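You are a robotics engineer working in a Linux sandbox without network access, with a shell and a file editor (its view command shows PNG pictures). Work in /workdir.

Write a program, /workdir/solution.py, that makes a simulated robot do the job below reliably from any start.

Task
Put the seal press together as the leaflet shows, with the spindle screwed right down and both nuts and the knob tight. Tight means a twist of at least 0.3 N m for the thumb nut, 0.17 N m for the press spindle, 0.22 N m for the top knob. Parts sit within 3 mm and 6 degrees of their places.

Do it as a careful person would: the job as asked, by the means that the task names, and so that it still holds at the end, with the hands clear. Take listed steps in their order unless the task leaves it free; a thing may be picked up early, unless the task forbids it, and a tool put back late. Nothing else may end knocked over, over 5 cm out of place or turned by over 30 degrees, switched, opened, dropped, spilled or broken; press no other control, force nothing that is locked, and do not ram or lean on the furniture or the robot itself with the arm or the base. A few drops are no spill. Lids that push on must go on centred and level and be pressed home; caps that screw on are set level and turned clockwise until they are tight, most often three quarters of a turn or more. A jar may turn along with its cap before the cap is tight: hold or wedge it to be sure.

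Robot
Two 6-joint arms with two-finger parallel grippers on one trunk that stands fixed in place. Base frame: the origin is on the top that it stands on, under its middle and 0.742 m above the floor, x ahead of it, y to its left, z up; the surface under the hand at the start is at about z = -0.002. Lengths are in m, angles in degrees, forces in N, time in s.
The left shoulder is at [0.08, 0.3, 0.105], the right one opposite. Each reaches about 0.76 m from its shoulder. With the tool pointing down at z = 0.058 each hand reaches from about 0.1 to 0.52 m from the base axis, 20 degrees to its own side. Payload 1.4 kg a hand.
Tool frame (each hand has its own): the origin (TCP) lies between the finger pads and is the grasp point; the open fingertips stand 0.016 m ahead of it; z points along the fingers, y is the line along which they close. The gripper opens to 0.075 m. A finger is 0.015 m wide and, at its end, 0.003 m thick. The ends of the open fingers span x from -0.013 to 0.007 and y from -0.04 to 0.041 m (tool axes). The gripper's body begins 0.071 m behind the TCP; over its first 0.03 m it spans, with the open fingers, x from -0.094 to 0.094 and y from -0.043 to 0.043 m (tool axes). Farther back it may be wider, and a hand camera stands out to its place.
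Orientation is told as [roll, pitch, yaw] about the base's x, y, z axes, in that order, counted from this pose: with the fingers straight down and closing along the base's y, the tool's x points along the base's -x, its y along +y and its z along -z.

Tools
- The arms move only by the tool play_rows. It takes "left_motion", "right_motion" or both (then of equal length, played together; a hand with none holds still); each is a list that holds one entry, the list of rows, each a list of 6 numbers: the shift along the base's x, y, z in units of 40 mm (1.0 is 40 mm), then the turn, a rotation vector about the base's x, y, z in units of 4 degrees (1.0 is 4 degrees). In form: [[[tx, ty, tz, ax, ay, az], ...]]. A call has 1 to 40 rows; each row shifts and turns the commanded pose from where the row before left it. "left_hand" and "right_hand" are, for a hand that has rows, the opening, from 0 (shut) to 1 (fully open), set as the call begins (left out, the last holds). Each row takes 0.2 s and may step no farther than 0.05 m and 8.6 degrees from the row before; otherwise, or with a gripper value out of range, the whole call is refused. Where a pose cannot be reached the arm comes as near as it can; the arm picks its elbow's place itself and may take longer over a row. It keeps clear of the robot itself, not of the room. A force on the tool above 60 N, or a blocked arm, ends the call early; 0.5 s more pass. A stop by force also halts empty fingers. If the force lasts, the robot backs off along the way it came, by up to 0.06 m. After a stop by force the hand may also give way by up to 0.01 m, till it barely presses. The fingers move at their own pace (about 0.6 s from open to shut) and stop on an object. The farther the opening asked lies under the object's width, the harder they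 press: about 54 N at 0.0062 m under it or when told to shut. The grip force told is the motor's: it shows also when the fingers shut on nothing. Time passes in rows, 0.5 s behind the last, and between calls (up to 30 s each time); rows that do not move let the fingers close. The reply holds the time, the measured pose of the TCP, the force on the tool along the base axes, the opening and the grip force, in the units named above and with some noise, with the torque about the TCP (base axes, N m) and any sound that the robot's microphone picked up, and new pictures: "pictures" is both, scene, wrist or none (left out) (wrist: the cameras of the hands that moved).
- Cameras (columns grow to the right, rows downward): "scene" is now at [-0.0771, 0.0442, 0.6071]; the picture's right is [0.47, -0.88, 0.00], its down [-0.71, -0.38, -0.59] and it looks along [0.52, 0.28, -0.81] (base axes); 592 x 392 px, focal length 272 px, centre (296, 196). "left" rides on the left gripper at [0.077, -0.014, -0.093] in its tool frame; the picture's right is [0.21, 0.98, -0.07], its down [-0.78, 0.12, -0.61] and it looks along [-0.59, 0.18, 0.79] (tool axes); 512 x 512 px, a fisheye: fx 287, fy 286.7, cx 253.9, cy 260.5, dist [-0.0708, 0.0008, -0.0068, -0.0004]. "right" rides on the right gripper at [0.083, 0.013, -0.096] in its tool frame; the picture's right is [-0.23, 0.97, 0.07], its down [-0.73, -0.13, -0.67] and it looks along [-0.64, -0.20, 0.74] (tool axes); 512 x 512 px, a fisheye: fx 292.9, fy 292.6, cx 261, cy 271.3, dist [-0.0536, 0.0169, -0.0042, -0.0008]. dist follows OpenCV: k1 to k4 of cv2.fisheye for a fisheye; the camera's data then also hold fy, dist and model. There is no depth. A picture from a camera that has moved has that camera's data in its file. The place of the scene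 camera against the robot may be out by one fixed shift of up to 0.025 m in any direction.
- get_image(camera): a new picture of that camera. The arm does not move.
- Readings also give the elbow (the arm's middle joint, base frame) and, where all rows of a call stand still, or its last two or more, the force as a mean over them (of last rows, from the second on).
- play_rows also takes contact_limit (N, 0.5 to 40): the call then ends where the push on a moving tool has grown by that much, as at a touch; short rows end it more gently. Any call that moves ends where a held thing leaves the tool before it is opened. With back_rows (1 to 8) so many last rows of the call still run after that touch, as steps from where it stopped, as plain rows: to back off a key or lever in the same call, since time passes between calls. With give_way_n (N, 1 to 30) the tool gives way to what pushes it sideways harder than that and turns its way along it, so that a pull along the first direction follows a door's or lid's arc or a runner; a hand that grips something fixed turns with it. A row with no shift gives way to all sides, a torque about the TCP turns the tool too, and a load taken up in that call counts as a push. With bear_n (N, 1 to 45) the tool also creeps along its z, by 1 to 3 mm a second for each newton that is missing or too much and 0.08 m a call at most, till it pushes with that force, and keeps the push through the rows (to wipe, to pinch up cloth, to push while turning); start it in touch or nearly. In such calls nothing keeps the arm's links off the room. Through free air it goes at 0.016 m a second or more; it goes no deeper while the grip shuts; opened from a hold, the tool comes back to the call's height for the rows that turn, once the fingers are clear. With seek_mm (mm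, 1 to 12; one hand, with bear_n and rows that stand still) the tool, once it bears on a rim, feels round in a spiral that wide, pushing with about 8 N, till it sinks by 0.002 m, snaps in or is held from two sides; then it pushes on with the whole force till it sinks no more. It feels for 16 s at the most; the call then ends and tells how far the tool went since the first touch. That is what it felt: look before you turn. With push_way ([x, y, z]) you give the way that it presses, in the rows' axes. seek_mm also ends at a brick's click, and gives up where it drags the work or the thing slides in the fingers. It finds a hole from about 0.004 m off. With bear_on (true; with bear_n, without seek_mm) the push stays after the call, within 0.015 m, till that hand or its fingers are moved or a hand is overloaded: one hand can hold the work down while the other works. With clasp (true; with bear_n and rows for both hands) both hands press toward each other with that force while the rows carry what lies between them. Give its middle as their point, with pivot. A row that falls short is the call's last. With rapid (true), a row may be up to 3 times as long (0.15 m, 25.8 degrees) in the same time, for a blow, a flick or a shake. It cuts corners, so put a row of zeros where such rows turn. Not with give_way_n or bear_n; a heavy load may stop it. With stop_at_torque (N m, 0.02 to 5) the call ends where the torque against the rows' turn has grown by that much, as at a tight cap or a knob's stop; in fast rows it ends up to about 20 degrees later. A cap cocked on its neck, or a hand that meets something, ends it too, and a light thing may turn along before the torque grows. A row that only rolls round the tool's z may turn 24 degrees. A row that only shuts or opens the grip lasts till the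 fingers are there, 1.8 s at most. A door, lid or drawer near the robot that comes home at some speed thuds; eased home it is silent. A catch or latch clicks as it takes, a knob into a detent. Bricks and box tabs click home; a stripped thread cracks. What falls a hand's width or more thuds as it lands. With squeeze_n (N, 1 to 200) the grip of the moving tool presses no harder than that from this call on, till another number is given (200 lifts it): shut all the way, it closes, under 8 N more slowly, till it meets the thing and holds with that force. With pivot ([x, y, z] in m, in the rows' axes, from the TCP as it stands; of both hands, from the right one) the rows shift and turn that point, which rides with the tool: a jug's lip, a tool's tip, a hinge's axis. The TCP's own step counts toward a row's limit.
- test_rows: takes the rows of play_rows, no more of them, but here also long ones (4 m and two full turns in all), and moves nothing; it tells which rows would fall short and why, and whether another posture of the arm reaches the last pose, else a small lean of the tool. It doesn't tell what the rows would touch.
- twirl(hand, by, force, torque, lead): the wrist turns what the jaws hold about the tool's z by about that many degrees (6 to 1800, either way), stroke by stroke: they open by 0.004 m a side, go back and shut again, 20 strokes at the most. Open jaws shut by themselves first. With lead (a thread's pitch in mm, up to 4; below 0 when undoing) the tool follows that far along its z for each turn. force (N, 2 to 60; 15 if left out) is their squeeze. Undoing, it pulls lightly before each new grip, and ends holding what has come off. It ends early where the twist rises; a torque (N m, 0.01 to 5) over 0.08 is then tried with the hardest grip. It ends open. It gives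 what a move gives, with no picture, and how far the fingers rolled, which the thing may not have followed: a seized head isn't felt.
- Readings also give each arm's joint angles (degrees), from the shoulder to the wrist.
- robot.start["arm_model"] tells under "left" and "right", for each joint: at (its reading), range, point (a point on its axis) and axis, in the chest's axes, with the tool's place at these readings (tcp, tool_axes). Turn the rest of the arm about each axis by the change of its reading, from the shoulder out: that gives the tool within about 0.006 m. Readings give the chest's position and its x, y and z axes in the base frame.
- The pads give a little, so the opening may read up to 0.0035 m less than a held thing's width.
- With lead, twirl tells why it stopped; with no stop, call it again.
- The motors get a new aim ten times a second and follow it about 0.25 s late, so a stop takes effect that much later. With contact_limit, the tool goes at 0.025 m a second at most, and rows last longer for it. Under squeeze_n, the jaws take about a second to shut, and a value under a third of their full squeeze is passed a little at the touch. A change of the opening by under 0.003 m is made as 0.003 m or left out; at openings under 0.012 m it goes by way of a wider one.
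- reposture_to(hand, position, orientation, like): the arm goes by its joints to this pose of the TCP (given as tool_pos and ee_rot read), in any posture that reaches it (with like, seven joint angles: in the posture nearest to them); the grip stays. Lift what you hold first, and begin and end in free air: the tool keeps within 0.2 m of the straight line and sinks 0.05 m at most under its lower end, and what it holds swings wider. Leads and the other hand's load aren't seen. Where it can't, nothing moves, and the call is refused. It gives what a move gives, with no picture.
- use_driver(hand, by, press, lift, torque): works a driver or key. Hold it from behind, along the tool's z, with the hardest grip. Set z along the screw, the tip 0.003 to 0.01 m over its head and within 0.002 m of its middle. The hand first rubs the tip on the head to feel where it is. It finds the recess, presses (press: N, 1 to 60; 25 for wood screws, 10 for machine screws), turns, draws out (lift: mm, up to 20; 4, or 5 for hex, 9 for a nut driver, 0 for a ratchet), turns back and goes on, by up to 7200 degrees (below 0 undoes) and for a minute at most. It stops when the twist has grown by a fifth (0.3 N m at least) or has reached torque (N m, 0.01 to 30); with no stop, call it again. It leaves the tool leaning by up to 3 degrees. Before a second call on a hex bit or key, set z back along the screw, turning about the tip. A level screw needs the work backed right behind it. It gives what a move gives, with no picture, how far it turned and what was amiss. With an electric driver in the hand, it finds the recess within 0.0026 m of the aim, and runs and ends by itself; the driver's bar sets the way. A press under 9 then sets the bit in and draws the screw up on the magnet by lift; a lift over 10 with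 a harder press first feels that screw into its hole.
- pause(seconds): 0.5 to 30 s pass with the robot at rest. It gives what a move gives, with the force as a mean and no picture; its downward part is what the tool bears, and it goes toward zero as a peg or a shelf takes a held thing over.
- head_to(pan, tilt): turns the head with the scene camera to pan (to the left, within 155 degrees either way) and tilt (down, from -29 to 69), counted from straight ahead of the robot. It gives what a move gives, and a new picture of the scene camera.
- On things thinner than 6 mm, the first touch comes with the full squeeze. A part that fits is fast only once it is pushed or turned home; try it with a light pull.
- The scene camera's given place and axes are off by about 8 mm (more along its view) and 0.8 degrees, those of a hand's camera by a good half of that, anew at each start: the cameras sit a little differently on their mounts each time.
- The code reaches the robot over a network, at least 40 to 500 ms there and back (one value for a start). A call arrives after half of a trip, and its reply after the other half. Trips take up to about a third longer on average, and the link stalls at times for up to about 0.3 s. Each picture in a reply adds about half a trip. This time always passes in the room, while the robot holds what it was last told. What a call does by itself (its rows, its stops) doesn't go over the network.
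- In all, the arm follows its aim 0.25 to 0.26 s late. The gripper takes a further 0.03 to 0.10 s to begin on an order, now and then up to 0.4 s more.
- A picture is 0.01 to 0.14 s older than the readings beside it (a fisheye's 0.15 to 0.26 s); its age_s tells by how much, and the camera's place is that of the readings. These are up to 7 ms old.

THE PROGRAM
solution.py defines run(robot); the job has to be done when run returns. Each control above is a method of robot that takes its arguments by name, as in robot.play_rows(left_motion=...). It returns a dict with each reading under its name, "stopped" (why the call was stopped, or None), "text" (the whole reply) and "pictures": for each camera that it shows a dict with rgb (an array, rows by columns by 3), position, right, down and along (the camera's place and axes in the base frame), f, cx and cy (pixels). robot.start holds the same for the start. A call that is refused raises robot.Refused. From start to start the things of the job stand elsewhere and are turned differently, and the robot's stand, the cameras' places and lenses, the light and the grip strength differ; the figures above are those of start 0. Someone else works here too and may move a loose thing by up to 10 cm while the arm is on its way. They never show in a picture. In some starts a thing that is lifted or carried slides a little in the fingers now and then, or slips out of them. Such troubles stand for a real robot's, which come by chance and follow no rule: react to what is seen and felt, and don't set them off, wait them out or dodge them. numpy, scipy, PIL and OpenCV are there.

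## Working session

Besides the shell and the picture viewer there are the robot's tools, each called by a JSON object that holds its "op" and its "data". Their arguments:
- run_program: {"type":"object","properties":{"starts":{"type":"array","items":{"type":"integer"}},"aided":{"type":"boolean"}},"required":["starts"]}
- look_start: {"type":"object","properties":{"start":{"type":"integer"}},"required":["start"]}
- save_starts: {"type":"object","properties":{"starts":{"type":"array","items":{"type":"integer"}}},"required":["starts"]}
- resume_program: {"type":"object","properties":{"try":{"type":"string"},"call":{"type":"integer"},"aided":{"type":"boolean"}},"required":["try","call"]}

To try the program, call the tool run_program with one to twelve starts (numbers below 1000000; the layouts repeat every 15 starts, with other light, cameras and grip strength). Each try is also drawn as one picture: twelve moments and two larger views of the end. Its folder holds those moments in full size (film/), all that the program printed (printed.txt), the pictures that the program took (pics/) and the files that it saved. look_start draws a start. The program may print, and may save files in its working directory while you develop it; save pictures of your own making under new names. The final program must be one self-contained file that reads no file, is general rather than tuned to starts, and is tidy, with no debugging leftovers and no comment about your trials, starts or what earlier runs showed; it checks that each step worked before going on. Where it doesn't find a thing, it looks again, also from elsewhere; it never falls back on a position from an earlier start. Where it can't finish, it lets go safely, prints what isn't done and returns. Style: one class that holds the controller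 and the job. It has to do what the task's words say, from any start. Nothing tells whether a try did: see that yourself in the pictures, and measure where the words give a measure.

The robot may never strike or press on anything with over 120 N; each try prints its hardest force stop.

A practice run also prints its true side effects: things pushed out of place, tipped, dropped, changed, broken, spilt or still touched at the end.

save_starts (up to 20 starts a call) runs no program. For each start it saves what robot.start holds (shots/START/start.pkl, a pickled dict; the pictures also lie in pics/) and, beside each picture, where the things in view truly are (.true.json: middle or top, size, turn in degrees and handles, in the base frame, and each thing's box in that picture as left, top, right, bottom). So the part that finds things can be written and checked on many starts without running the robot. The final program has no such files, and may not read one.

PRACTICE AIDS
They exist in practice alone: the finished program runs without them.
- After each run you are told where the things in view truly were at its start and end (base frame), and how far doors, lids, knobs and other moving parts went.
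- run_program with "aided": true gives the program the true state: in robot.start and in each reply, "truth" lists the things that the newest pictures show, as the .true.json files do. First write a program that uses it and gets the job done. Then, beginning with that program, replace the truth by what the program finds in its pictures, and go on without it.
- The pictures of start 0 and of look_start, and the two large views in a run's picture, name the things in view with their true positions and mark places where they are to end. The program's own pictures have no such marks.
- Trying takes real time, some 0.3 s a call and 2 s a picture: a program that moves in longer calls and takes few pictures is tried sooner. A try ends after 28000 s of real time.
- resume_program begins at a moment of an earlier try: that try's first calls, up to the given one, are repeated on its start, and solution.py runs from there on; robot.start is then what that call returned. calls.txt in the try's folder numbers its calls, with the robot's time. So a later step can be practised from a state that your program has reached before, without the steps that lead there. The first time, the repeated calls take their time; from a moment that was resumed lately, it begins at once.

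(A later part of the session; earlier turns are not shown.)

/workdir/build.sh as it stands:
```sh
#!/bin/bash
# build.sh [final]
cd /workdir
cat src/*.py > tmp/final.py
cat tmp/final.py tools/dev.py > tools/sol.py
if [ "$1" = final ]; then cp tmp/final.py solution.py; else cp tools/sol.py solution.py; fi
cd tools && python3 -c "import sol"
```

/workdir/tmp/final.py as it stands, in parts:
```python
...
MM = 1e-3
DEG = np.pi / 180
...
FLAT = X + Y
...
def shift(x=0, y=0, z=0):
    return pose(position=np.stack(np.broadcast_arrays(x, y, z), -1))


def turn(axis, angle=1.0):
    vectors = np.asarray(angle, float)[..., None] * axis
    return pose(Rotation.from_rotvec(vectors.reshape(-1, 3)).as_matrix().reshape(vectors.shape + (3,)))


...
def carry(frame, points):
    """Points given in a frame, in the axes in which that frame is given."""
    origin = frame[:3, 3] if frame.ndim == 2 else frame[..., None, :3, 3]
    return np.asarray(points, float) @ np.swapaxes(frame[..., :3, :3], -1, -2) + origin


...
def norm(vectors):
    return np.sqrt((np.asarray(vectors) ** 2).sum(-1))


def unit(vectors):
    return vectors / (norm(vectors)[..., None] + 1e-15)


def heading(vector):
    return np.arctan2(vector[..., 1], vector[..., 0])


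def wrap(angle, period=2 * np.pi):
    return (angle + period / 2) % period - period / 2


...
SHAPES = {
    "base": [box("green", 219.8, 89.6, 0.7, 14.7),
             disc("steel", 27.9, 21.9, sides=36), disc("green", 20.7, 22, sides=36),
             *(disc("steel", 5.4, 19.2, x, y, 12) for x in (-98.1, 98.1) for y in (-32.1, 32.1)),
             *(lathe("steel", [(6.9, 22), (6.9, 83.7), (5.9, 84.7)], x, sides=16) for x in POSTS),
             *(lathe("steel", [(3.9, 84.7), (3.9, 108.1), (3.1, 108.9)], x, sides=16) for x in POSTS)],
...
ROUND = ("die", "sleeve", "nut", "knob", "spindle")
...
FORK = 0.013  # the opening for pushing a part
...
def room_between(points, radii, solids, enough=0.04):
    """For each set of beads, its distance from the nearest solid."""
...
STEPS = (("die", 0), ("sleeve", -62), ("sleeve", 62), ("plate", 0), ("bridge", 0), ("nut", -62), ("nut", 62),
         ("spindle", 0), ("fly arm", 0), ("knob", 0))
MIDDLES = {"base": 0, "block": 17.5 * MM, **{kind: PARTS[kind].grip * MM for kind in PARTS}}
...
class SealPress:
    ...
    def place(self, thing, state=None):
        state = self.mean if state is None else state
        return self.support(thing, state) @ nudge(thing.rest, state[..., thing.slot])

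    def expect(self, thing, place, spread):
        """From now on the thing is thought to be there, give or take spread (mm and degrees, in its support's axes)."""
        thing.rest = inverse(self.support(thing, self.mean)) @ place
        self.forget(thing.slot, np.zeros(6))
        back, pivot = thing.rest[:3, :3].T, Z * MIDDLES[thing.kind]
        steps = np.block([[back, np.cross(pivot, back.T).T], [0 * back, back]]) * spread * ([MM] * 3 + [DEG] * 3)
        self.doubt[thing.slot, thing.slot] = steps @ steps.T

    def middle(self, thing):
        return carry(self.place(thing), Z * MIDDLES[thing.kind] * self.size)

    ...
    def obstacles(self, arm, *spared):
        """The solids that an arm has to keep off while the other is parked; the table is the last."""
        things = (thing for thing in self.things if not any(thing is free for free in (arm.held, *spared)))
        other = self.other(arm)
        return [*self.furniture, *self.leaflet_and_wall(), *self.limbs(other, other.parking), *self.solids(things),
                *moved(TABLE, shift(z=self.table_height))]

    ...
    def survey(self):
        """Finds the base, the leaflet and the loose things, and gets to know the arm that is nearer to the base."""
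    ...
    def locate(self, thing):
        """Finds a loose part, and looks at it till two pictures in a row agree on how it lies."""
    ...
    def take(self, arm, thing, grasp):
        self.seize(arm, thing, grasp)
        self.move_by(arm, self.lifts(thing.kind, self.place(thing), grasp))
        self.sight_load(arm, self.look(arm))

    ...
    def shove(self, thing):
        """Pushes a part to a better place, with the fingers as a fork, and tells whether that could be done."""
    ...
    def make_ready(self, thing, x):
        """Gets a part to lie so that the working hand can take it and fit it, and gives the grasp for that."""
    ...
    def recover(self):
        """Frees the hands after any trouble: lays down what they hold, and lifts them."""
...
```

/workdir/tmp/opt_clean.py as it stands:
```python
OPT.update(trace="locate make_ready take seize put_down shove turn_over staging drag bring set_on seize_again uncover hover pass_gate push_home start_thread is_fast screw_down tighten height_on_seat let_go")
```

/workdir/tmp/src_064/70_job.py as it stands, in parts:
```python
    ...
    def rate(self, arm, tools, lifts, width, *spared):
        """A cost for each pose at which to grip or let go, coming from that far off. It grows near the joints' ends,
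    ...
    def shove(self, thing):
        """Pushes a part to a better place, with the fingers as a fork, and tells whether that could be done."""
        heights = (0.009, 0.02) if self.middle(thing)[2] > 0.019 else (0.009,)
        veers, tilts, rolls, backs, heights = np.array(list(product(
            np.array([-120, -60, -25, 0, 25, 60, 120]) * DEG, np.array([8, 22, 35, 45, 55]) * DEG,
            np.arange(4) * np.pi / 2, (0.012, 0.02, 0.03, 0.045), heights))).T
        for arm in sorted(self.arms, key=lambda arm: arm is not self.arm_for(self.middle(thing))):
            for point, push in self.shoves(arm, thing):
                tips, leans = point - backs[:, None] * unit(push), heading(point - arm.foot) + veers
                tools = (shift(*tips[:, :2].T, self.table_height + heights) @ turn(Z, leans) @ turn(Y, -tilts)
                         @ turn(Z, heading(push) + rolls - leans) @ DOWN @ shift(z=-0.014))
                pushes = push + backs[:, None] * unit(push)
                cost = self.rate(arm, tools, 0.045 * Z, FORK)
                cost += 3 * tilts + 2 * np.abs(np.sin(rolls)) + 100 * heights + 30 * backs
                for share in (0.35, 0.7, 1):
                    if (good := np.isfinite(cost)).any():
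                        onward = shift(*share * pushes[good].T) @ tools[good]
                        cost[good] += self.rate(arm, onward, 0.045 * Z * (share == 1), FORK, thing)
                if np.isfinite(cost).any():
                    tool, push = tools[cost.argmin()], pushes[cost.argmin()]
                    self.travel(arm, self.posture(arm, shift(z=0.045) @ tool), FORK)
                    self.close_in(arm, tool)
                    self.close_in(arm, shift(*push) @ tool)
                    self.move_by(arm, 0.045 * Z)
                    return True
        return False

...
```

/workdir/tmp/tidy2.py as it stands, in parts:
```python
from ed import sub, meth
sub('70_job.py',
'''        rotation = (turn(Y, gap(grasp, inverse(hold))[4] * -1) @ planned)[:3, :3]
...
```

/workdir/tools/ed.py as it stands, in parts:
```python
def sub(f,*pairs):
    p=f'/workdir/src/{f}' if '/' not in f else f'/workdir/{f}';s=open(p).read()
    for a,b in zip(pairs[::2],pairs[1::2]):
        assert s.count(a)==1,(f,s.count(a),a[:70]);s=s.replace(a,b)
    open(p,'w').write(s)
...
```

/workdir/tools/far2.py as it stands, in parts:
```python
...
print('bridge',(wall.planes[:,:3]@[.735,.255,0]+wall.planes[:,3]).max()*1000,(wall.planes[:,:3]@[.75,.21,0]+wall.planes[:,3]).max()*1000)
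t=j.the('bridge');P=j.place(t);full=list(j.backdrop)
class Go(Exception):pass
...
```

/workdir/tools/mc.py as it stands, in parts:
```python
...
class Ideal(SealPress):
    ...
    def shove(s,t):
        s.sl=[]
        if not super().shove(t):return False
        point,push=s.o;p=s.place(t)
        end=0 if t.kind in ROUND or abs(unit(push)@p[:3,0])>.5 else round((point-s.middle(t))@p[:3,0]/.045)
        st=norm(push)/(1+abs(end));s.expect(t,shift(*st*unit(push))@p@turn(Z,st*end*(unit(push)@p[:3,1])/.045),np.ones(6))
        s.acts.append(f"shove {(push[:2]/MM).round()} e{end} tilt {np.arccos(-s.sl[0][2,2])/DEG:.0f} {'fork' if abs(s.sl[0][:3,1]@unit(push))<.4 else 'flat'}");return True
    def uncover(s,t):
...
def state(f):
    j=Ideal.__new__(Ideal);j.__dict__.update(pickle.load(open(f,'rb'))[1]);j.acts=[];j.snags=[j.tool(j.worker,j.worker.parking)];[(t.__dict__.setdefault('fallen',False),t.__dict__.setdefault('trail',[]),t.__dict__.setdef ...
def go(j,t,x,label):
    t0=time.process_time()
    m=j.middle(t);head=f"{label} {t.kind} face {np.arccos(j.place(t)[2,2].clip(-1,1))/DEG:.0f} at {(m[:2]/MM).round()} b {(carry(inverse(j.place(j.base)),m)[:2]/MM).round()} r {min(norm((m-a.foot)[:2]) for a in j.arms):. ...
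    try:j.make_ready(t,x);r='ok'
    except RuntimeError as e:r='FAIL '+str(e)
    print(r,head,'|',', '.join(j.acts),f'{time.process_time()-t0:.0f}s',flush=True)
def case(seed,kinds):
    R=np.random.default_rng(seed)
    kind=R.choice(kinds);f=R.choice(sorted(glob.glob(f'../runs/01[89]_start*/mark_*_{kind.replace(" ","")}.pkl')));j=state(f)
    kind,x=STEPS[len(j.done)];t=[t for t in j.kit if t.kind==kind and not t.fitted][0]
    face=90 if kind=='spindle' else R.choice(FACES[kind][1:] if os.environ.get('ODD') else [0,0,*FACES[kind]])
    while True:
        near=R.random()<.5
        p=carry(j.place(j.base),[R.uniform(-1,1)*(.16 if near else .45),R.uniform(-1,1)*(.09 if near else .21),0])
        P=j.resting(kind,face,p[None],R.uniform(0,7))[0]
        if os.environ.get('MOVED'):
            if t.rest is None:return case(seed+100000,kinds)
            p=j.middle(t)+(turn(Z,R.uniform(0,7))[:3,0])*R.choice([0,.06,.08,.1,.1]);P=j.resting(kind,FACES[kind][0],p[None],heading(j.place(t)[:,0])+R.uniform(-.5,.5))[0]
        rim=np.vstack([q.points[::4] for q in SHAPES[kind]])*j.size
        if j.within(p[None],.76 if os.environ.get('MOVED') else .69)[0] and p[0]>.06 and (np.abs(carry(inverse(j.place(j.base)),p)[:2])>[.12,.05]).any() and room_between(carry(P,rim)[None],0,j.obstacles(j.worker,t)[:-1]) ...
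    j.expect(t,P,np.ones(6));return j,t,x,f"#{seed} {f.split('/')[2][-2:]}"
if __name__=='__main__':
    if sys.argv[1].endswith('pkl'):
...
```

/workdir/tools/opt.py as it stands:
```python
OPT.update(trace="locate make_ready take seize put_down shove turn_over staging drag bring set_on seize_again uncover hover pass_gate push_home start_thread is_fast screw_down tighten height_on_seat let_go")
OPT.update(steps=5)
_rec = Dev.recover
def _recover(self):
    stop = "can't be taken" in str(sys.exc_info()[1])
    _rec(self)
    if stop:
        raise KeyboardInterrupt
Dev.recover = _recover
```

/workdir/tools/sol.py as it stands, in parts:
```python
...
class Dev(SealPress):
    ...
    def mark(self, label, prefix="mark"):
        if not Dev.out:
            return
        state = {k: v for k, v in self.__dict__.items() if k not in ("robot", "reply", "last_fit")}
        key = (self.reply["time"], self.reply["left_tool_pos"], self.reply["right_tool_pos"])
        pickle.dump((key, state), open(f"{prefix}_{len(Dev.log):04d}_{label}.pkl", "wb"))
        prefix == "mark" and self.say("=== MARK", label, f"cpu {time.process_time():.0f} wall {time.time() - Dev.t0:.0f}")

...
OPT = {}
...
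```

```bash
cd /workdir/tools && ls -d ../runs/0[56]*/ | tr '\n' ' ' | sed 's#../runs/##g'; echo; cat > mcm.py <<'EOF'
# moved parts: mcm.py seed count kinds [rmin]
from mc import *
def files(kind):
    by={}
    for f in sorted(glob.glob(f'../runs/0[456]*_start*/mark_*_{kind.replace(" ","")}.pkl')):
        by.setdefault(int(f.split('/')[2].split('start')[1])%15,[]).append(f)
    return by
def case(seed,kinds,rmin):
    R=np.random.default_rng(seed);tries=0
    while True:
        tries+=1
        kind=R.choice(kinds);by=files(kind);f=R.choice(by[R.choice(sorted(by))][-4:]);j=state(f)
        if not hasattr(j,'backdrop'):continue
        for t in j.kit:t.misses=0
        kind,x=STEPS[len(j.done)];ts=[t for t in j.kit if t.kind==kind and not t.fitted];t=ts[R.integers(len(ts))]
        if t.rest is None or (kind=='spindle' and j.place(t)[2,2]>.7):continue
        P=shift(*turn(Z,R.uniform(0,6.283))[:3,0]*R.uniform(.04,.1))@j.place(t);p=carry(P,Z*MIDDLES[kind])
        rim=np.vstack([q.points[::4] for q in SHAPES[kind]])*j.size
        r=min(norm((p-a.foot)[:2]) for a in j.arms)
        if rmin<r<.74 and p[0]>0 and room_between(carry(P,rim)[None],0,j.obstacles(j.worker,t)[:-1])[0]>.005:break
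    t.trail=[];j.expect(t,P,np.ones(6));return j,t,x,f"#{seed} n{tries} {int(f.split('/')[2].split('start')[1])%15} a{abs(wrap(heading(P[:,0])-heading(p-j.worker.foot),np.pi))/DEG:.0f}"
if __name__=='__main__':
    seeds=range(int(sys.argv[1]),int(sys.argv[1])+int(sys.argv[2])) if ',' not in sys.argv[1] else eval(sys.argv[1])
    for seed in seeds:go(*case(seed,sys.argv[3].split(',') if sys.argv[3] else [k for k,_ in STEPS],float(sys.argv[4])))
EOF
export OMP_NUM_THREADS=1 OPENBLAS_NUM_THREADS=1; (timeout 500 python3 mcm.py 0 150 "" 0.6 > ../tmp/mc0.txt 2>&1 & timeout 500 python3 mcm.py 1000 150 "" 0.6 > ../tmp/mc1.txt 2>&1; wait); cat ../tmp/mc[01].txt | wc -l; cat ../tmp/mc[01].txt | grep -o " n[0-9]* " | tr -d ' n' | paste -sd+ | bc; grep -hv "^ok" ../tmp/mc[01].txt | cut -c1-220
```

```text
050_start150/ 050_start151/ 050_start152/ 050_start153/ 050_start155/ 050_start156/ 050_start157/ 050_start158/ 050_start159/ 050_start160/ 050_start161/ 050_start162/ 051_start163/ 051_start164/ 051_start165/ 051_start166/ 051_start167/ 051_start168/ 051_start170/ 051_start171/ 051_start172/ 051_start173/ 051_start174/ 051_start175/ 052_start166/ 052_start175/ 053_start175/ 054_start175/ 055_start175/ 056_start175/ 057_start176/ 057_start177/ 057_start178/ 057_start179/ 057_start180/ 057_start181/ 057_start182/ 057_start183/ 057_start185/ 057_start186/ 057_start187/ 057_start188/ 058_start179/ 058_start181/ 059_start179/ 060_start189/ 060_start190/ 060_start191/ 060_start192/ 060_start193/ 060_start194/ 060_start195/ 060_start196/ 060_start197/ 060_start198/ 060_start200/ 060_start201/ 061_start196/ 062_start189/ 062_start192/ 062_start197/ 062_start201/ 063_start189/ 064_start202/ 064_start203/ 064_start204/ 064_start205/ 064_start206/ 064_start207/ 064_start208/ 064_start209/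 064_start210/ 064_start211/ 064_start212/ 064_start213/ 065_start204/ 
300
FAIL the fly arm can't be taken #0 n5 12 a82 fly arm face 0 at [ 780. -369.] b [-395. -226.] r 0.72 | shove [ 9. 39.] e0 tilt 55 fork, shove [ 9. 39.] e0 tilt 55 fork 4s
FAIL the fly arm can't be taken #7 n41 12 a81 fly arm face 0 at [ 780. -360.] b [-388. -233.] r 0.72 | shove [ 9. 39.] e0 tilt 55 fork, shove [ 9. 39.] e0 tilt 55 fork 4s
FAIL the spindle can't be taken #10 n1 14 a80 spindle face 90 at [720. 633.] b [627.  87.] r 0.74 |  1s
FAIL the sleeve can't be taken #11 n13 7 a3 sleeve face 0 at [ 784. -334.] b [-458. -160.] r 0.72 |  1s
FAIL the fly arm can't be taken #15 n58 12 a72 fly arm face 1 at [ 782. -259.] b [-305. -298.] r 0.72 |  1s
FAIL the bridge can't be taken #25 n13 9 a76 bridge face 0 at [707. 258.] b [ 290. -239.] r 0.65 | shove [  7. -39.] e0 tilt 45 flat 3s
FAIL the sleeve can't be taken #28 n14 11 a4 sleeve face 0 at [ 745. -221.] b [-364. -196.] r 0.69 | shove [-13.  38.] e0 tilt 55 fork, shove [-13.  38.] e0 tilt 55 fork, shove [-30.  26.] e0 tilt 55 fork, shove [26. 30.
FAIL the plate can't be taken #42 n29 1 a43 plate face 0 at [ 757. -339.] b [-391. -126.] r 0.70 | shove [31. 26.] e0 tilt 45 fork, shove [31. 26.] e0 tilt 55 fork 4s
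FAIL the sleeve can't be taken #44 n2 10 a3 sleeve face 0 at [704. 256.] b [ 309. -240.] r 0.65 | shove [ 28. -28.] e0 tilt 55 flat 2s
FAIL the sleeve can't be taken #48 n29 7 a1 sleeve face 0 at [ 780. -278.] b [-417. -198.] r 0.72 |  1s
FAIL the bridge can't be taken #49 n19 9 a81 bridge face 0 at [723. 319.] b [ 344. -205.] r 0.66 | shove [59. 11.] e1 tilt 55 flat, shove [ 35. -19.] e0 tilt 55 flat 4s
FAIL the bridge can't be taken #51 n7 9 a81 bridge face 0 at [715. 316.] b [ 337. -200.] r 0.66 | shove [59. 11.] e1 tilt 55 flat, shove [19. 35.] e0 tilt 55 fork, shove [19. 35.] e0 tilt 55 fork, shove [19. 35.] e0 tilt
FAIL the fly arm can't be taken #58 n34 12 a75 fly arm face 0 at [ 783. -275.] b [-324. -288.] r 0.72 | shove [ 9. 39.] e0 tilt 55 fork 2s
FAIL the sleeve can't be taken #59 n4 7 a4 sleeve face 0 at [ 769. -245.] b [-385. -216.] r 0.71 | shove [-12.  38.] e0 tilt 55 fork, shove [-12.  38.] e0 tilt 55 fork 2s
FAIL the fly arm can't be taken #73 n25 12 a74 fly arm face 1 at [ 772. -279.] b [-314. -277.] r 0.71 | shove [10. 39.] e0 tilt 55 fork 2s
FAIL the sleeve can't be taken #77 n16 7 a7 sleeve face 0 at [ 770. -218.] b [-369. -235.] r 0.71 |  1s
FAIL the sleeve can't be taken #81 n12 10 a5 sleeve face 0 at [734. 233.] b [ 314. -278.] r 0.68 |  1s
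FAIL the sleeve can't be taken #87 n13 7 a0 sleeve face 0 at [ 800. -299.] b [-445. -196.] r 0.74 |  1s
FAIL the spindle can't be taken #88 n33 11 a0 spindle face 92 at [ 702. -122.] b [-269. -241.] r 0.67 | shove [ 7. 39.] e0 tilt 45 fork 2s
FAIL the bridge can't be taken #90 n24 9 a81 bridge face 0 at [735. 321.] b [ 354. -210.] r 0.68 | shove [59. 11.] e1 tilt 55 flat, shove [ 35. -19.] e0 tilt 55 flat 4s
FAIL the bridge can't be taken #91 n13 9 a78 bridge face 0 at [744. 281.] b [ 331. -244.] r 0.68 | shove [59. 11.] e1 tilt 55 flat 2s
FAIL the sleeve can't be taken #96 n16 7 a1 sleeve face 0 at [ 777. -287.] b [-421. -190.] r 0.72 | shove [ 12. -38.] e0 tilt 55 fork 2s
FAIL the sleeve can't be taken #100 n6 7 a0 sleeve face 0 at [ 777. -296.] b [-427. -182.] r 0.72 | shove [ 9. 39.] e0 tilt 55 fork 2s
FAIL the spindle can't be taken #104 n5 14 a88 spindle face 90 at [659. 718.] b [638. 191.] r 0.73 | shove [-27.  30.] e0 tilt 55 fork, shove [-27.  30.] e0 tilt 55 fork, shove [-27.  30.] e0 tilt 55 fork, shove [-27.  3
FAIL the plate can't be taken #112 n4 1 a40 plate face 0 at [ 770. -312.] b [-381. -157.] r 0.71 | shove [31. 25.] e0 tilt 55 fork 3s
FAIL the bridge can't be taken #114 n6 14 a77 bridge face 1 at [688. 635.] b [604. 112.] r 0.71 | shove [30. 26.] e-1 tilt 55 flat, shove [ 37. -16.] e0 tilt 55 flat 3s
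FAIL the sleeve can't be taken #116 n97 7 a6 sleeve face 0 at [ 779. -364.] b [-474. -135.] r 0.72 |  1s
FAIL the bridge can't be taken #125 n113 9 a78 bridge face 0 at [715. 289.] b [ 318. -222.] r 0.66 | shove [59. 11.] e1 tilt 55 flat, shove [ 35. -19.] e1 tilt 55 flat 4s
FAIL the sleeve can't be taken #132 n6 10 a2 sleeve face 0 at [745. 272.] b [ 346. -256.] r 0.69 | shove [-28. -28.] e0 tilt 55 fork, shove [ 28. -28.] e0 tilt 55 flat 2s
FAIL the plate can't be taken #135 n31 1 a43 plate face 0 at [ 762. -340.] b [-395. -129.] r 0.70 | shove [31. 26.] e0 tilt 55 fork, shove [31. 26.] e0 tilt 55 fork 4s
FAIL the fly arm can't be taken #144 n5 12 a82 fly arm face 0 at [ 758. -360.] b [-369. -219.] r 0.70 | shove [ 9. 39.] e0 tilt 55 fork, shove [ 9. 39.] e0 tilt 55 fork, shove [ 9. 39.] e0 tilt 55 fork 5s
FAIL the bridge can't be taken #147 n32 9 a83 bridge face 0 at [719. 344.] b [ 356. -182.] r 0.66 | shove [59. 11.] e1 tilt 55 flat, shove [19. 35.] e0 tilt 55 fork, shove [19. 35.] e0 tilt 55 fork 5s
FAIL the sleeve can't be taken #1005 n53 7 a3 sleeve face 0 at [ 770. -255.] b [-393. -208.] r 0.71 | shove [-12.  38.] e0 tilt 55 fork, shove [-12.  38.] e0 tilt 55 fork, shove [-12.  38.] e0 tilt 55 fork 3s
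FAIL the bridge can't be taken #1009 n31 9 a82 bridge face 0 at [708. 329.] b [ 340. -187.] r 0.65 | shove [59. 11.] e1 tilt 45 flat, shove [19. 35.] e0 tilt 55 fork, shove [19. 35.] e0 tilt 55 fork, shove [19. 35.] e0 t
FAIL the sleeve can't be taken #1029 n9 7 a5 sleeve face 0 at [ 777. -362.] b [-473. -134.] r 0.72 |  1s
FAIL the fly arm can't be taken #1032 n30 12 a75 fly arm face 0 at [ 760. -278.] b [-312. -268.] r 0.70 | shove [ 9. 39.] e0 tilt 55 fork 3s
FAIL the fly arm can't be taken #1035 n58 12 a79 fly arm face 0 at [ 788. -328.] b [-363. -262.] r 0.73 | shove [ 9. 39.] e0 tilt 55 fork 3s
FAIL the sleeve can't be taken #1044 n8 7 a1 sleeve face 0 at [ 778. -283.] b [-418. -194.] r 0.72 | shove [ 12. -38.] e0 tilt 55 fork 2s
FAIL the fly arm can't be taken #1046 n12 12 a74 fly arm face 0 at [ 740. -273.] b [-296. -257.] r 0.68 |  2s
FAIL the plate can't be taken #1060 n19 1 a41 plate face 0 at [ 759. -316.] b [-377. -144.] r 0.70 | shove [31. 26.] e0 tilt 45 fork, shove [31. 26.] e0 tilt 55 fork 4s
FAIL the bridge can't be taken #1063 n6 9 a82 bridge face 0 at [710. 331.] b [ 341. -186.] r 0.65 | shove [59. 11.] e1 tilt 45 flat, shove [19. 35.] e0 tilt 55 fork, shove [19. 35.] e0 tilt 55 fork, shove [19. 35.] e0 ti
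FAIL the sleeve can't be taken #1064 n27 7 a6 sleeve face 0 at [ 772. -221.] b [-372. -235.] r 0.72 |  1s
FAIL the sleeve can't be taken #1069 n5 10 a5 sleeve face 0 at [732. 231.] b [ 311. -278.] r 0.68 |  1s
FAIL the bridge can't be taken #1071 n22 9 a78 bridge face 0 at [737. 282.] b [ 329. -242.] r 0.68 | shove [59. 11.] e1 tilt 55 flat, shove [ 35. -19.] e0 tilt 55 flat 4s
FAIL the fly arm can't be taken #1075 n1 12 a74 fly arm face 0 at [ 771. -274.] b [-316. -280.] r 0.71 | shove [ 9. 39.] e0 tilt 55 fork 2s
FAIL the bridge can't be taken #1081 n24 14 a76 bridge face 1 at [709. 624.] b [612.  89.] r 0.73 | shove [ 26. -30.] e0 tilt 55 fork, shove [ 26. -30.] e0 tilt 55 fork, shove [ 26. -30.] e0 tilt 55 fork 5s
FAIL the sleeve can't be taken #1082 n2 7 a4 sleeve face 0 at [ 795. -253.] b [-411. -226.] r 0.74 |  1s
FAIL the plate can't be taken #1085 n30 1 a44 plate face 0 at [ 762. -351.] b [-403. -123.] r 0.70 | shove [31. 26.] e0 tilt 55 fork, shove [31. 26.] e0 tilt 55 fork 4s
FAIL the plate can't be taken #1096 n3 1 a38 plate face 0 at [ 781. -278.] b [-365. -189.] r 0.72 | shove [31. 25.] e0 tilt 55 fork 3s
FAIL the sleeve can't be taken #1099 n3 11 a2 sleeve face 0 at [ 762. -244.] b [-392. -191.] r 0.70 | shove [-13.  38.] e0 tilt 55 fork, shove [-13.  38.] e0 tilt 55 fork, shove [-13.  38.] e0 tilt 55 fork, shove [-13.  
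FAIL the sleeve can't be taken #1111 n19 7 a6 sleeve face 0 at [ 757. -217.] b [-358. -228.] r 0.70 | shove [-12.  38.] e0 tilt 55 fork, shove [-12.  38.] e0 tilt 55 fork 2s
FAIL the bridge can't be taken #1113 n39 9 a81 bridge face 0 at [729. 311.] b [ 341. -212.] r 0.67 | shove [59. 11.] e1 tilt 55 flat, shove [ 35. -19.] e0 tilt 55 flat 4s
FAIL the sleeve can't be taken #1114 n11 10 a4 sleeve face 0 at [721. 249.] b [ 312. -255.] r 0.66 | shove [ 28. -28.] e0 tilt 55 flat 2s
FAIL the sleeve can't be taken #1115 n23 7 a4 sleeve face 0 at [ 765. -249.] b [-385. -210.] r 0.71 | shove [-12.  38.] e0 tilt 55 fork, shove [-12.  38.] e0 tilt 55 fork 2s
FAIL the fly arm can't be taken #1116 n42 12 a73 fly arm face 1 at [ 788. -265.] b [-314. -298.] r 0.73 |  1s
FAIL the sleeve can't be taken #1125 n3 7 a2 sleeve face 0 at [ 791. -322.] b [-455. -173.] r 0.73 |  1s
FAIL the bridge can't be taken #1140 n4 9 a78 bridge face 0 at [758. 276.] b [ 338. -258.] r 0.70 | shove [  7. -39.] e0 tilt 55 fork 2s
FAIL the bridge can't be taken #1147 n54 9 a82 bridge face 0 at [743. 323.] b [ 362. -214.] r 0.68 | shove [59. 11.] e1 tilt 55 flat, shove [ 53. -28.] e-1 tilt 55 flat 4sbash: bc: command not found
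```

```bash
cd /workdir/tools && cat > mv.py <<'EOF'
import glob,re,numpy as np
out=[]
for f in sorted(glob.glob('../runs/0[3456]*/dev.txt')):
    seen={}
    for l in open(f):
        m=re.search(r'(?:see|FOUND) (die|plate|bridge|fly arm|knob|spindle|sleeve|nut) (?!held).*true \[(.*?)\] yaw (\S+) tilt (\d+)',l)
        if 'TROUBLE' in l and 'left the tool' in l:break
        if m:
            p=np.array(m[2].split(),float);k=(m[1],round(float(m[3])/3))
            for kk in (k,(k[0],k[1]-1),(k[0],k[1]+1)):
              if kk in seen and .02<np.linalg.norm(seen[kk]-p)<.12 and abs(seen[kk][2]-p[2])<.002:
                r=lambda p:min(np.hypot(p[0]-.06,p[1]-s*.3) for s in (-1,1))
                out.append((f.split('/')[2].split('start')[1],m[1],round(np.linalg.norm(seen[kk]-p)*1000),round(r(seen[kk])*1000),round(r(p)*1000)));del seen[kk]
            seen[k]=p
for o in sorted(set(out),key=lambda o:-o[4])[:22]:print(*o)
print(len(set(out)))
EOF
python3 mv.py
```

```text
1035 bridge 64 592 651
82 sleeve 103 654 639
147 sleeve 58 607 627
102 fly arm 91 664 597
192 fly arm 98 642 571
190 sleeve 86 595 511
105 nut 98 418 497
88 plate 71 438 473
106 nut 84 410 458
181 nut 84 410 458
136 nut 84 410 458
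91 nut 84 410 458
121 nut 84 410 458
166 nut 84 410 458
196 nut 84 410 458
110 die 52 404 455
96 die 81 388 452
1105 bridge 38 391 428
106 nut 84 458 410
181 nut 84 458 410
91 nut 84 458 410
136 nut 84 458 410
48
```

```bash
cd /workdir/tools && sed -n 50,90p ../src/20_shapes.py; grep -h "^FAIL" ../tmp/mc[01].txt | grep -o "#[0-9]*" | tr -d '#' | paste -sd, > ../tmp/failseeds.txt; cp ../tmp/mc0.txt ../tmp/mcA0.txt; cp ../tmp/mc1.txt ../tmp/mcA1.txt; python3 - <<'EOF'
from ed import *
sub('70_job.py','''        """Pushes a part to a better place, with the fingers as a fork, and tells whether that could be done."""
        heights = (0.009, 0.02) if self.middle(thing)[2] > 0.019 else (0.009,)
        veers, tilts, rolls, backs, heights = np.array(list(product(
            np.array([-120, -60, -25, 0, 25, 60, 120]) * DEG, np.array([8, 22, 35, 45, 55]) * DEG,
            np.arange(4) * np.pi / 2, (0.012, 0.02, 0.03, 0.045), heights))).T
''','''        """Pushes a part to a better place, with the fingers as a fork, and tells whether that could be done.
        Where they can't get down behind it, they bear lightly on its far edge and rake it in."""
        height = self.middle(thing)[2] - self.table_height
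        forks = product((-120, -60, -25, 0, 25, 60, 120), (8, 22, 35, 45, 55), (0, 90, 180, 270), (12, 20, 30, 45),
                        (9, 20) if height > 0.019 else (9,), [0])
        rakes = product((-12, 0, 12), (55, 62), (90, 270), (14, 20), [height / MM + 5], [9])
        veers, tilts, rolls, backs, heights, dips = (np.array([*forks, *rakes]) * np.repeat([DEG, MM], 3)).T
''','''                cost = self.rate(arm, tools, 0.045 * Z, FORK)
                cost += 3 * tilts + 2 * np.abs(np.sin(rolls)) + 100 * heights + 30 * backs
''','''                cost = self.rate(arm, shift(z=dips) @ tools, 0.045 * Z, FORK)
                cost += 3 * tilts + 2 * np.abs(np.sin(rolls)) + 100 * heights + 30 * backs + 5000 * dips
''')
EOF
cd .. && ./build.sh && cd tools && sed -i "s/{'fork' if abs/h{(s.sl[0]@shift(z=.014))[2,3]*1000-s.table_height*1000:.0f} {'fork' if abs/" mc.py && export OMP_NUM_THREADS=1 OPENBLAS_NUM_THREADS=1; S=$(cat ../tmp/failseeds.txt); (timeout 500 python3 mcm.py "[$S][::2]" 0 "" 0.6 > ../tmp/mc0.txt 2>&1 & timeout 500 python3 mcm.py "[$S][1::2]" 150 "" 0.6 > ../tmp/mc1.txt 2>&1; wait); cat ../tmp/mc[01].txt | sed 's/the .* can.t be taken//; s/ face [0-9]* at .* r / r /' | sort | cut -c1-170
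```

```text
def finger(side):
    cuts = [[(x, side * y, z) for x in (6.5, back) for y in (inner, outer)] for z, back, inner, outer in
            ((13.6, -5.5, -0.17, 2.87), (-12.3, -28.2, 0.54, 7.5), (-55.3, -68.6, 4, 25.4), (-66, -68.6, 4, 25.4))]
    return [solid("finger", cuts[0] + cuts[1]), solid("finger", cuts[1] + cuts[2] + cuts[3])]


POSTS = (-62, 62)
BALL = [(15 * np.sin(a), 12 - 14.9 * np.cos(a)) for a in (np.arange(8) + 0.5) * np.pi / 8]
FINGERS = {side: finger(side) for side in (-1, 1)}
SHAPES = {
    "base": [box("green", 219.8, 89.6, 0.7, 14.7),
             disc("steel", 27.9, 21.9, sides=36), disc("green", 20.7, 22, sides=36),
             *(disc("steel", 5.4, 19.2, x, y, 12) for x in (-98.1, 98.1) for y in (-32.1, 32.1)),
             *(lathe("steel", [(6.9, 22), (6.9, 83.7), (5.9, 84.7)], x, sides=16) for x in POSTS),
             *(lathe("steel", [(3.9, 84.7), (3.9, 108.1), (3.1, 108.9)], x, sides=16) for x in POSTS)],
    "die": [lathe("copper", [(19.5, 0), (20, 1), (20, 17.2), (19.2, 18)], sides=32)],
    "sleeve": [lathe("red", [(12.5, 0), (12.5, 34)]), disc("hole", 7.5, 34)],
    "plate": [box("polish", 156, 41.6, 14.2, 28.3), lathe("black", [(10.9, 28.3), (10.9, 34)]),
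              lathe("brass", [(19.8, 0), (19.8, 14.2)]),
              *(disc("hole", 7.8, z, x) for x in POSTS for z in (14.2, 28.3))],
    "bridge": [box("green", 156, 35.7, 0, 18.1), lathe("brass", [(14.9, 18.1), (14.9, 22.3)]), disc("hole", 8.6, 22.3),
               disc("hole", 8.6, 0), *(disc("hole", 4.8, z, x, sides=12) for x in POSTS for z in (0, 18.1))],
    "nut": [lathe("brass", [(13.5, 5.3), (14.2, 6), (14.2, 15.3), (13.5, 16)], sides=32),
            lathe("brass", [(8, 0), (8, 5.3)]), disc("hole", 4.2, 0, sides=12)],
    "spindle": [lathe("steel", [(15.1, 29.8), (15.8, 30.5), (15.8, 49.2), (15.1, 49.9)], sides=32),
                lathe("thread", [(7.3, 0), (7.3, 29.8)], sides=16), box("square", 11.3, 11.3, 49.9, 58.4),
                lathe("square", [(3.8, 58.4), (3.8, 66.2), (3.2, 66.8)], sides=16)],
    "fly arm": [box("black", 146, 15.8, 0, 9.8), box("black", 25.9, 25.9, 0, 9.9),
                *(lathe("brass", BALL, x, sides=18) for x in (-82, 82))],
    "knob": [lathe("black", [(10, 10.6), (14.4, 11.8), (14.4, 23), (13.4, 24.6), (6, 28)]),
             lathe("black", [(9.8, 0), (9.8, 10.6)])],
    "block": [box("wood", 60, 60, 0, 35.4)],
}
PALE = ("steel", "thread", "square", "polish", "wood")  # paints that may look much like the table
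ROUND = ("die", "sleeve", "nut", "knob", "spindle")
FAIL  #0 n5 12 a82 fly arm r 0.72 | shove [ 9. 39.] e0 tilt 55 h9 fork, shove [ 9. 39.] e0 tilt 55 h9 fork 5s
FAIL  #10 n1 14 a80 spindle r 0.74 | shove [39.  8.] e0 tilt 62 h21 flat 2s
FAIL  #100 n6 7 a0 sleeve r 0.72 | shove [ 9. 39.] e0 tilt 55 h20 fork 2s
FAIL  #1029 n9 7 a5 sleeve r 0.72 | shove [38. 12.] e0 tilt 62 h31 flat 2s
FAIL  #1035 n58 12 a79 fly arm r 0.73 | shove [ 9. 39.] e0 tilt 55 h9 fork 3s
FAIL  #104 n5 14 a88 spindle r 0.73 | shove [-27.  30.] e0 tilt 55 h9 fork, shove [-27.  30.] e0 tilt 55 h9 fork, shove [-27.  30.] e0 tilt 55 h9 fork, shove [-27.  30.] 
FAIL  #1044 n8 7 a1 sleeve r 0.72 | shove [ 12. -38.] e0 tilt 55 h20 fork 2s
FAIL  #1069 n5 10 a5 sleeve r 0.68 |  1s
FAIL  #1075 n1 12 a74 fly arm r 0.71 | shove [ 9. 39.] e0 tilt 55 h9 fork 3s
FAIL  #1082 n2 7 a4 sleeve r 0.74 |  1s
FAIL  #1096 n3 1 a38 plate r 0.72 | shove [-25.  31.] e-1 tilt 62 h26 flat, shove [-10.  39.] e0 tilt 55 h9 fork, shove [-10.  39.] e0 tilt 55 h9 fork, shove [39. 10.] e0
FAIL  #11 n13 7 a3 sleeve r 0.72 |  1s
FAIL  #1116 n42 12 a73 fly arm r 0.73 |  1s
FAIL  #1125 n3 7 a2 sleeve r 0.73 |  1s
FAIL  #116 n97 7 a6 sleeve r 0.72 |  1s
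FAIL  #15 n58 12 a72 fly arm r 0.72 |  1s
FAIL  #48 n29 7 a1 sleeve r 0.72 |  1s
FAIL  #58 n34 12 a75 fly arm r 0.72 | shove [ 9. 39.] e0 tilt 55 h9 fork 2s
FAIL  #7 n41 12 a81 fly arm r 0.72 | shove [ 9. 39.] e0 tilt 55 h9 fork, shove [ 9. 39.] e0 tilt 55 h9 fork 4s
FAIL  #73 n25 12 a74 fly arm r 0.71 | shove [10. 39.] e0 tilt 55 h9 fork 2s
FAIL  #81 n12 10 a5 sleeve r 0.68 |  1s
FAIL  #87 n13 7 a0 sleeve r 0.74 |  1s
FAIL  #96 n16 7 a1 sleeve r 0.72 | shove [ 12. -38.] e0 tilt 55 h20 fork 2s
ok #1005 n53 7 a3 sleeve r 0.71 | shove [-96. -29.] e0 tilt 62 h30 flat 0s
ok #1009 n31 9 a82 bridge r 0.65 | shove [-59. -11.] e1 tilt 55 h15 flat, drag [610. 396.] 3s
ok #1032 n30 12 a75 fly arm r 0.70 | shove [-58.  14.] e-1 tilt 62 h16 flat, shove [-25.  31.] e-1 tilt 55 h9 fork, drag [ 619. -272.] 4s
ok #1046 n12 12 a74 fly arm r 0.68 | shove [-39.   9.] e-1 tilt 55 h16 flat, shove [-46.  38.] e-1 tilt 55 h9 fork, drag [ 599. -266.] 4s
ok #1060 n19 1 a41 plate r 0.70 | shove [-38.  46.] e-1 tilt 55 h26 flat, drag [ 671. -365.] 2s
ok #1063 n6 9 a82 bridge r 0.65 | shove [-59. -11.] e1 tilt 55 h15 flat, drag [585. 354.] 2s
ok #1064 n27 7 a6 sleeve r 0.72 | shove [-98.  22.] e0 tilt 62 h31 flat 0s
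ok #1071 n22 9 a78 bridge r 0.68 | shove [-59. -11.] e1 tilt 55 h15 flat, drag [612. 305.] 2s
ok #1081 n24 14 a76 bridge r 0.73 | shove [-45. -39.] e1 tilt 62 h16 flat, shove [-11. -59.] e1 tilt 55 h9 fork 3s
ok #1085 n30 1 a44 plate r 0.70 | shove [-38.  46.] e-1 tilt 55 h26 flat, drag [ 647. -356.] 2s
ok #1099 n3 11 a2 sleeve r 0.70 | shove [-95. -33.] e0 tilt 62 h31 flat 1s
ok #1111 n19 7 a6 sleeve r 0.70 | shove [-96. -29.] e0 tilt 62 h30 flat 0s
ok #1113 n39 9 a81 bridge r 0.67 | shove [-59. -11.] e1 tilt 55 h15 flat, drag [631. 379.] 2s
ok #1114 n11 10 a4 sleeve r 0.66 | shove [-96.  26.] e0 tilt 55 h30 flat 1s
ok #1115 n23 7 a4 sleeve r 0.71 | shove [-96. -29.] e0 tilt 62 h30 flat 1s
ok #112 n4 1 a40 plate r 0.71 | shove [-38.  46.] e-1 tilt 55 h26 flat, shove [-1. 40.] e0 tilt 55 h9 fork, shove [-1. 40.] e0 tilt 45 h9 fork, drag [ 711. -199.] 5s
ok #114 n6 14 a77 bridge r 0.71 | shove [-45. -39.] e1 tilt 55 h16 flat, shove [-11. -59.] e1 tilt 55 h9 fork 3s
ok #1140 n4 9 a78 bridge r 0.70 | shove [-59. -11.] e1 tilt 62 h15 flat, shove [-40. -45.] e1 tilt 55 h9 fork 2s
ok #1147 n54 9 a82 bridge r 0.68 | shove [-59. -11.] e1 tilt 55 h15 flat, shove [-40. -45.] e1 tilt 55 h9 fork 3s
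ok #125 n113 9 a78 bridge r 0.66 | shove [-59. -11.] e1 tilt 55 h15 flat, drag [617. 356.] 2s
ok #132 n6 10 a2 sleeve r 0.69 | shove [-96.  26.] e0 tilt 55 h30 flat 1s
ok #135 n31 1 a43 plate r 0.70 | shove [-38.  46.] e-1 tilt 55 h26 flat, drag [ 647. -345.] 2s
ok #144 n5 12 a82 fly arm r 0.70 | shove [-58.  14.] e-1 tilt 62 h16 flat, shove [-38.  47.] e-1 tilt 55 h9 fork, drag [ 617. -294.] 4s
ok #147 n32 9 a83 bridge r 0.66 | shove [-59. -11.] e1 tilt 55 h15 flat, drag [594. 367.] 2s
ok #25 n13 9 a76 bridge r 0.65 | shove [-59. -11.] e1 tilt 55 h15 flat 1s
ok #28 n14 11 a4 sleeve r 0.69 | shove [-98.  19.] e0 tilt 55 h31 flat 0s
ok #42 n29 1 a43 plate r 0.70 | shove [-38.  46.] e-1 tilt 55 h26 flat, drag [ 641. -344.] 2s
ok #44 n2 10 a3 sleeve r 0.65 | shove [-96.  26.] e0 tilt 55 h30 flat 1s
ok #49 n19 9 a81 bridge r 0.66 | shove [-59. -11.] e1 tilt 55 h15 flat, drag [625. 387.] 2s
ok #51 n7 9 a81 bridge r 0.66 | shove [-59. -11.] e1 tilt 55 h15 flat, drag [617. 384.] 2s
ok #59 n4 7 a4 sleeve r 0.71 | shove [-96. -29.] e0 tilt 62 h30 flat 0s
ok #77 n16 7 a7 sleeve r 0.71 | shove [-98.  22.] e0 tilt 62 h31 flat 0s
ok #88 n33 11 a0 spindle r 28/120, put [ 391. -406.] 1s
ok #90 n24 9 a81 bridge r 0.68 | shove [-59. -11.] e1 tilt 55 h15 flat, shove [-40. -45.] e1 tilt 55 h9 fork 3s
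ok #91 n13 9 a78 bridge r 0.68 | shove [-59. -11.] e1 tilt 55 h15 flat, shove [-40. -45.] e1 tilt 55 h9 fork 3s
```

```bash
cd /workdir && cp tmp/opt_clean.py tools/opt.py && cat >> tools/opt.py <<'EOF'
def _experiment(job):
    job.survey()
    start = int(os.getcwd().split("start")[-1]) % 15
    kind, r = {9: ("bridge", .68), 12: ("fly arm", .698), 7: ("sleeve", .705), 1: ("plate", .70), 11: ("sleeve", .695), 14: ("bridge", .71)}[start]
    arm = job.worker
    thing = max((t for t in job.things if t.kind == kind), key=lambda t: norm(job.middle(t) - arm.foot))
    job.locate(thing)
    out = (job.middle(thing) - arm.foot) * FLAT
    way = unit(out) if kind in ROUND else job.place(thing)[:3, 1] * np.sign(job.place(thing)[:3, 1] @ out) * FLAT
    push = way * (r - norm(out)) / (way @ unit(out))
    point = job.middle(thing) + ((carry(job.place(thing), job.rim(thing)) - job.middle(thing)) @ way).min() * way
    job.shoves = lambda arm, thing: [(point, push)]
    job.shove(thing)
    del job.shoves
    job.mark("far")
    for _ in range(2):
        try:
            grasp = job.make_ready(thing, -62 * (kind == "sleeve"))
            job.take(arm, thing, grasp)
            return
        except RuntimeError:
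            job.recover()
OPT.update(experiment=_experiment)
EOF
./build.sh
```

```text
(no output)
```

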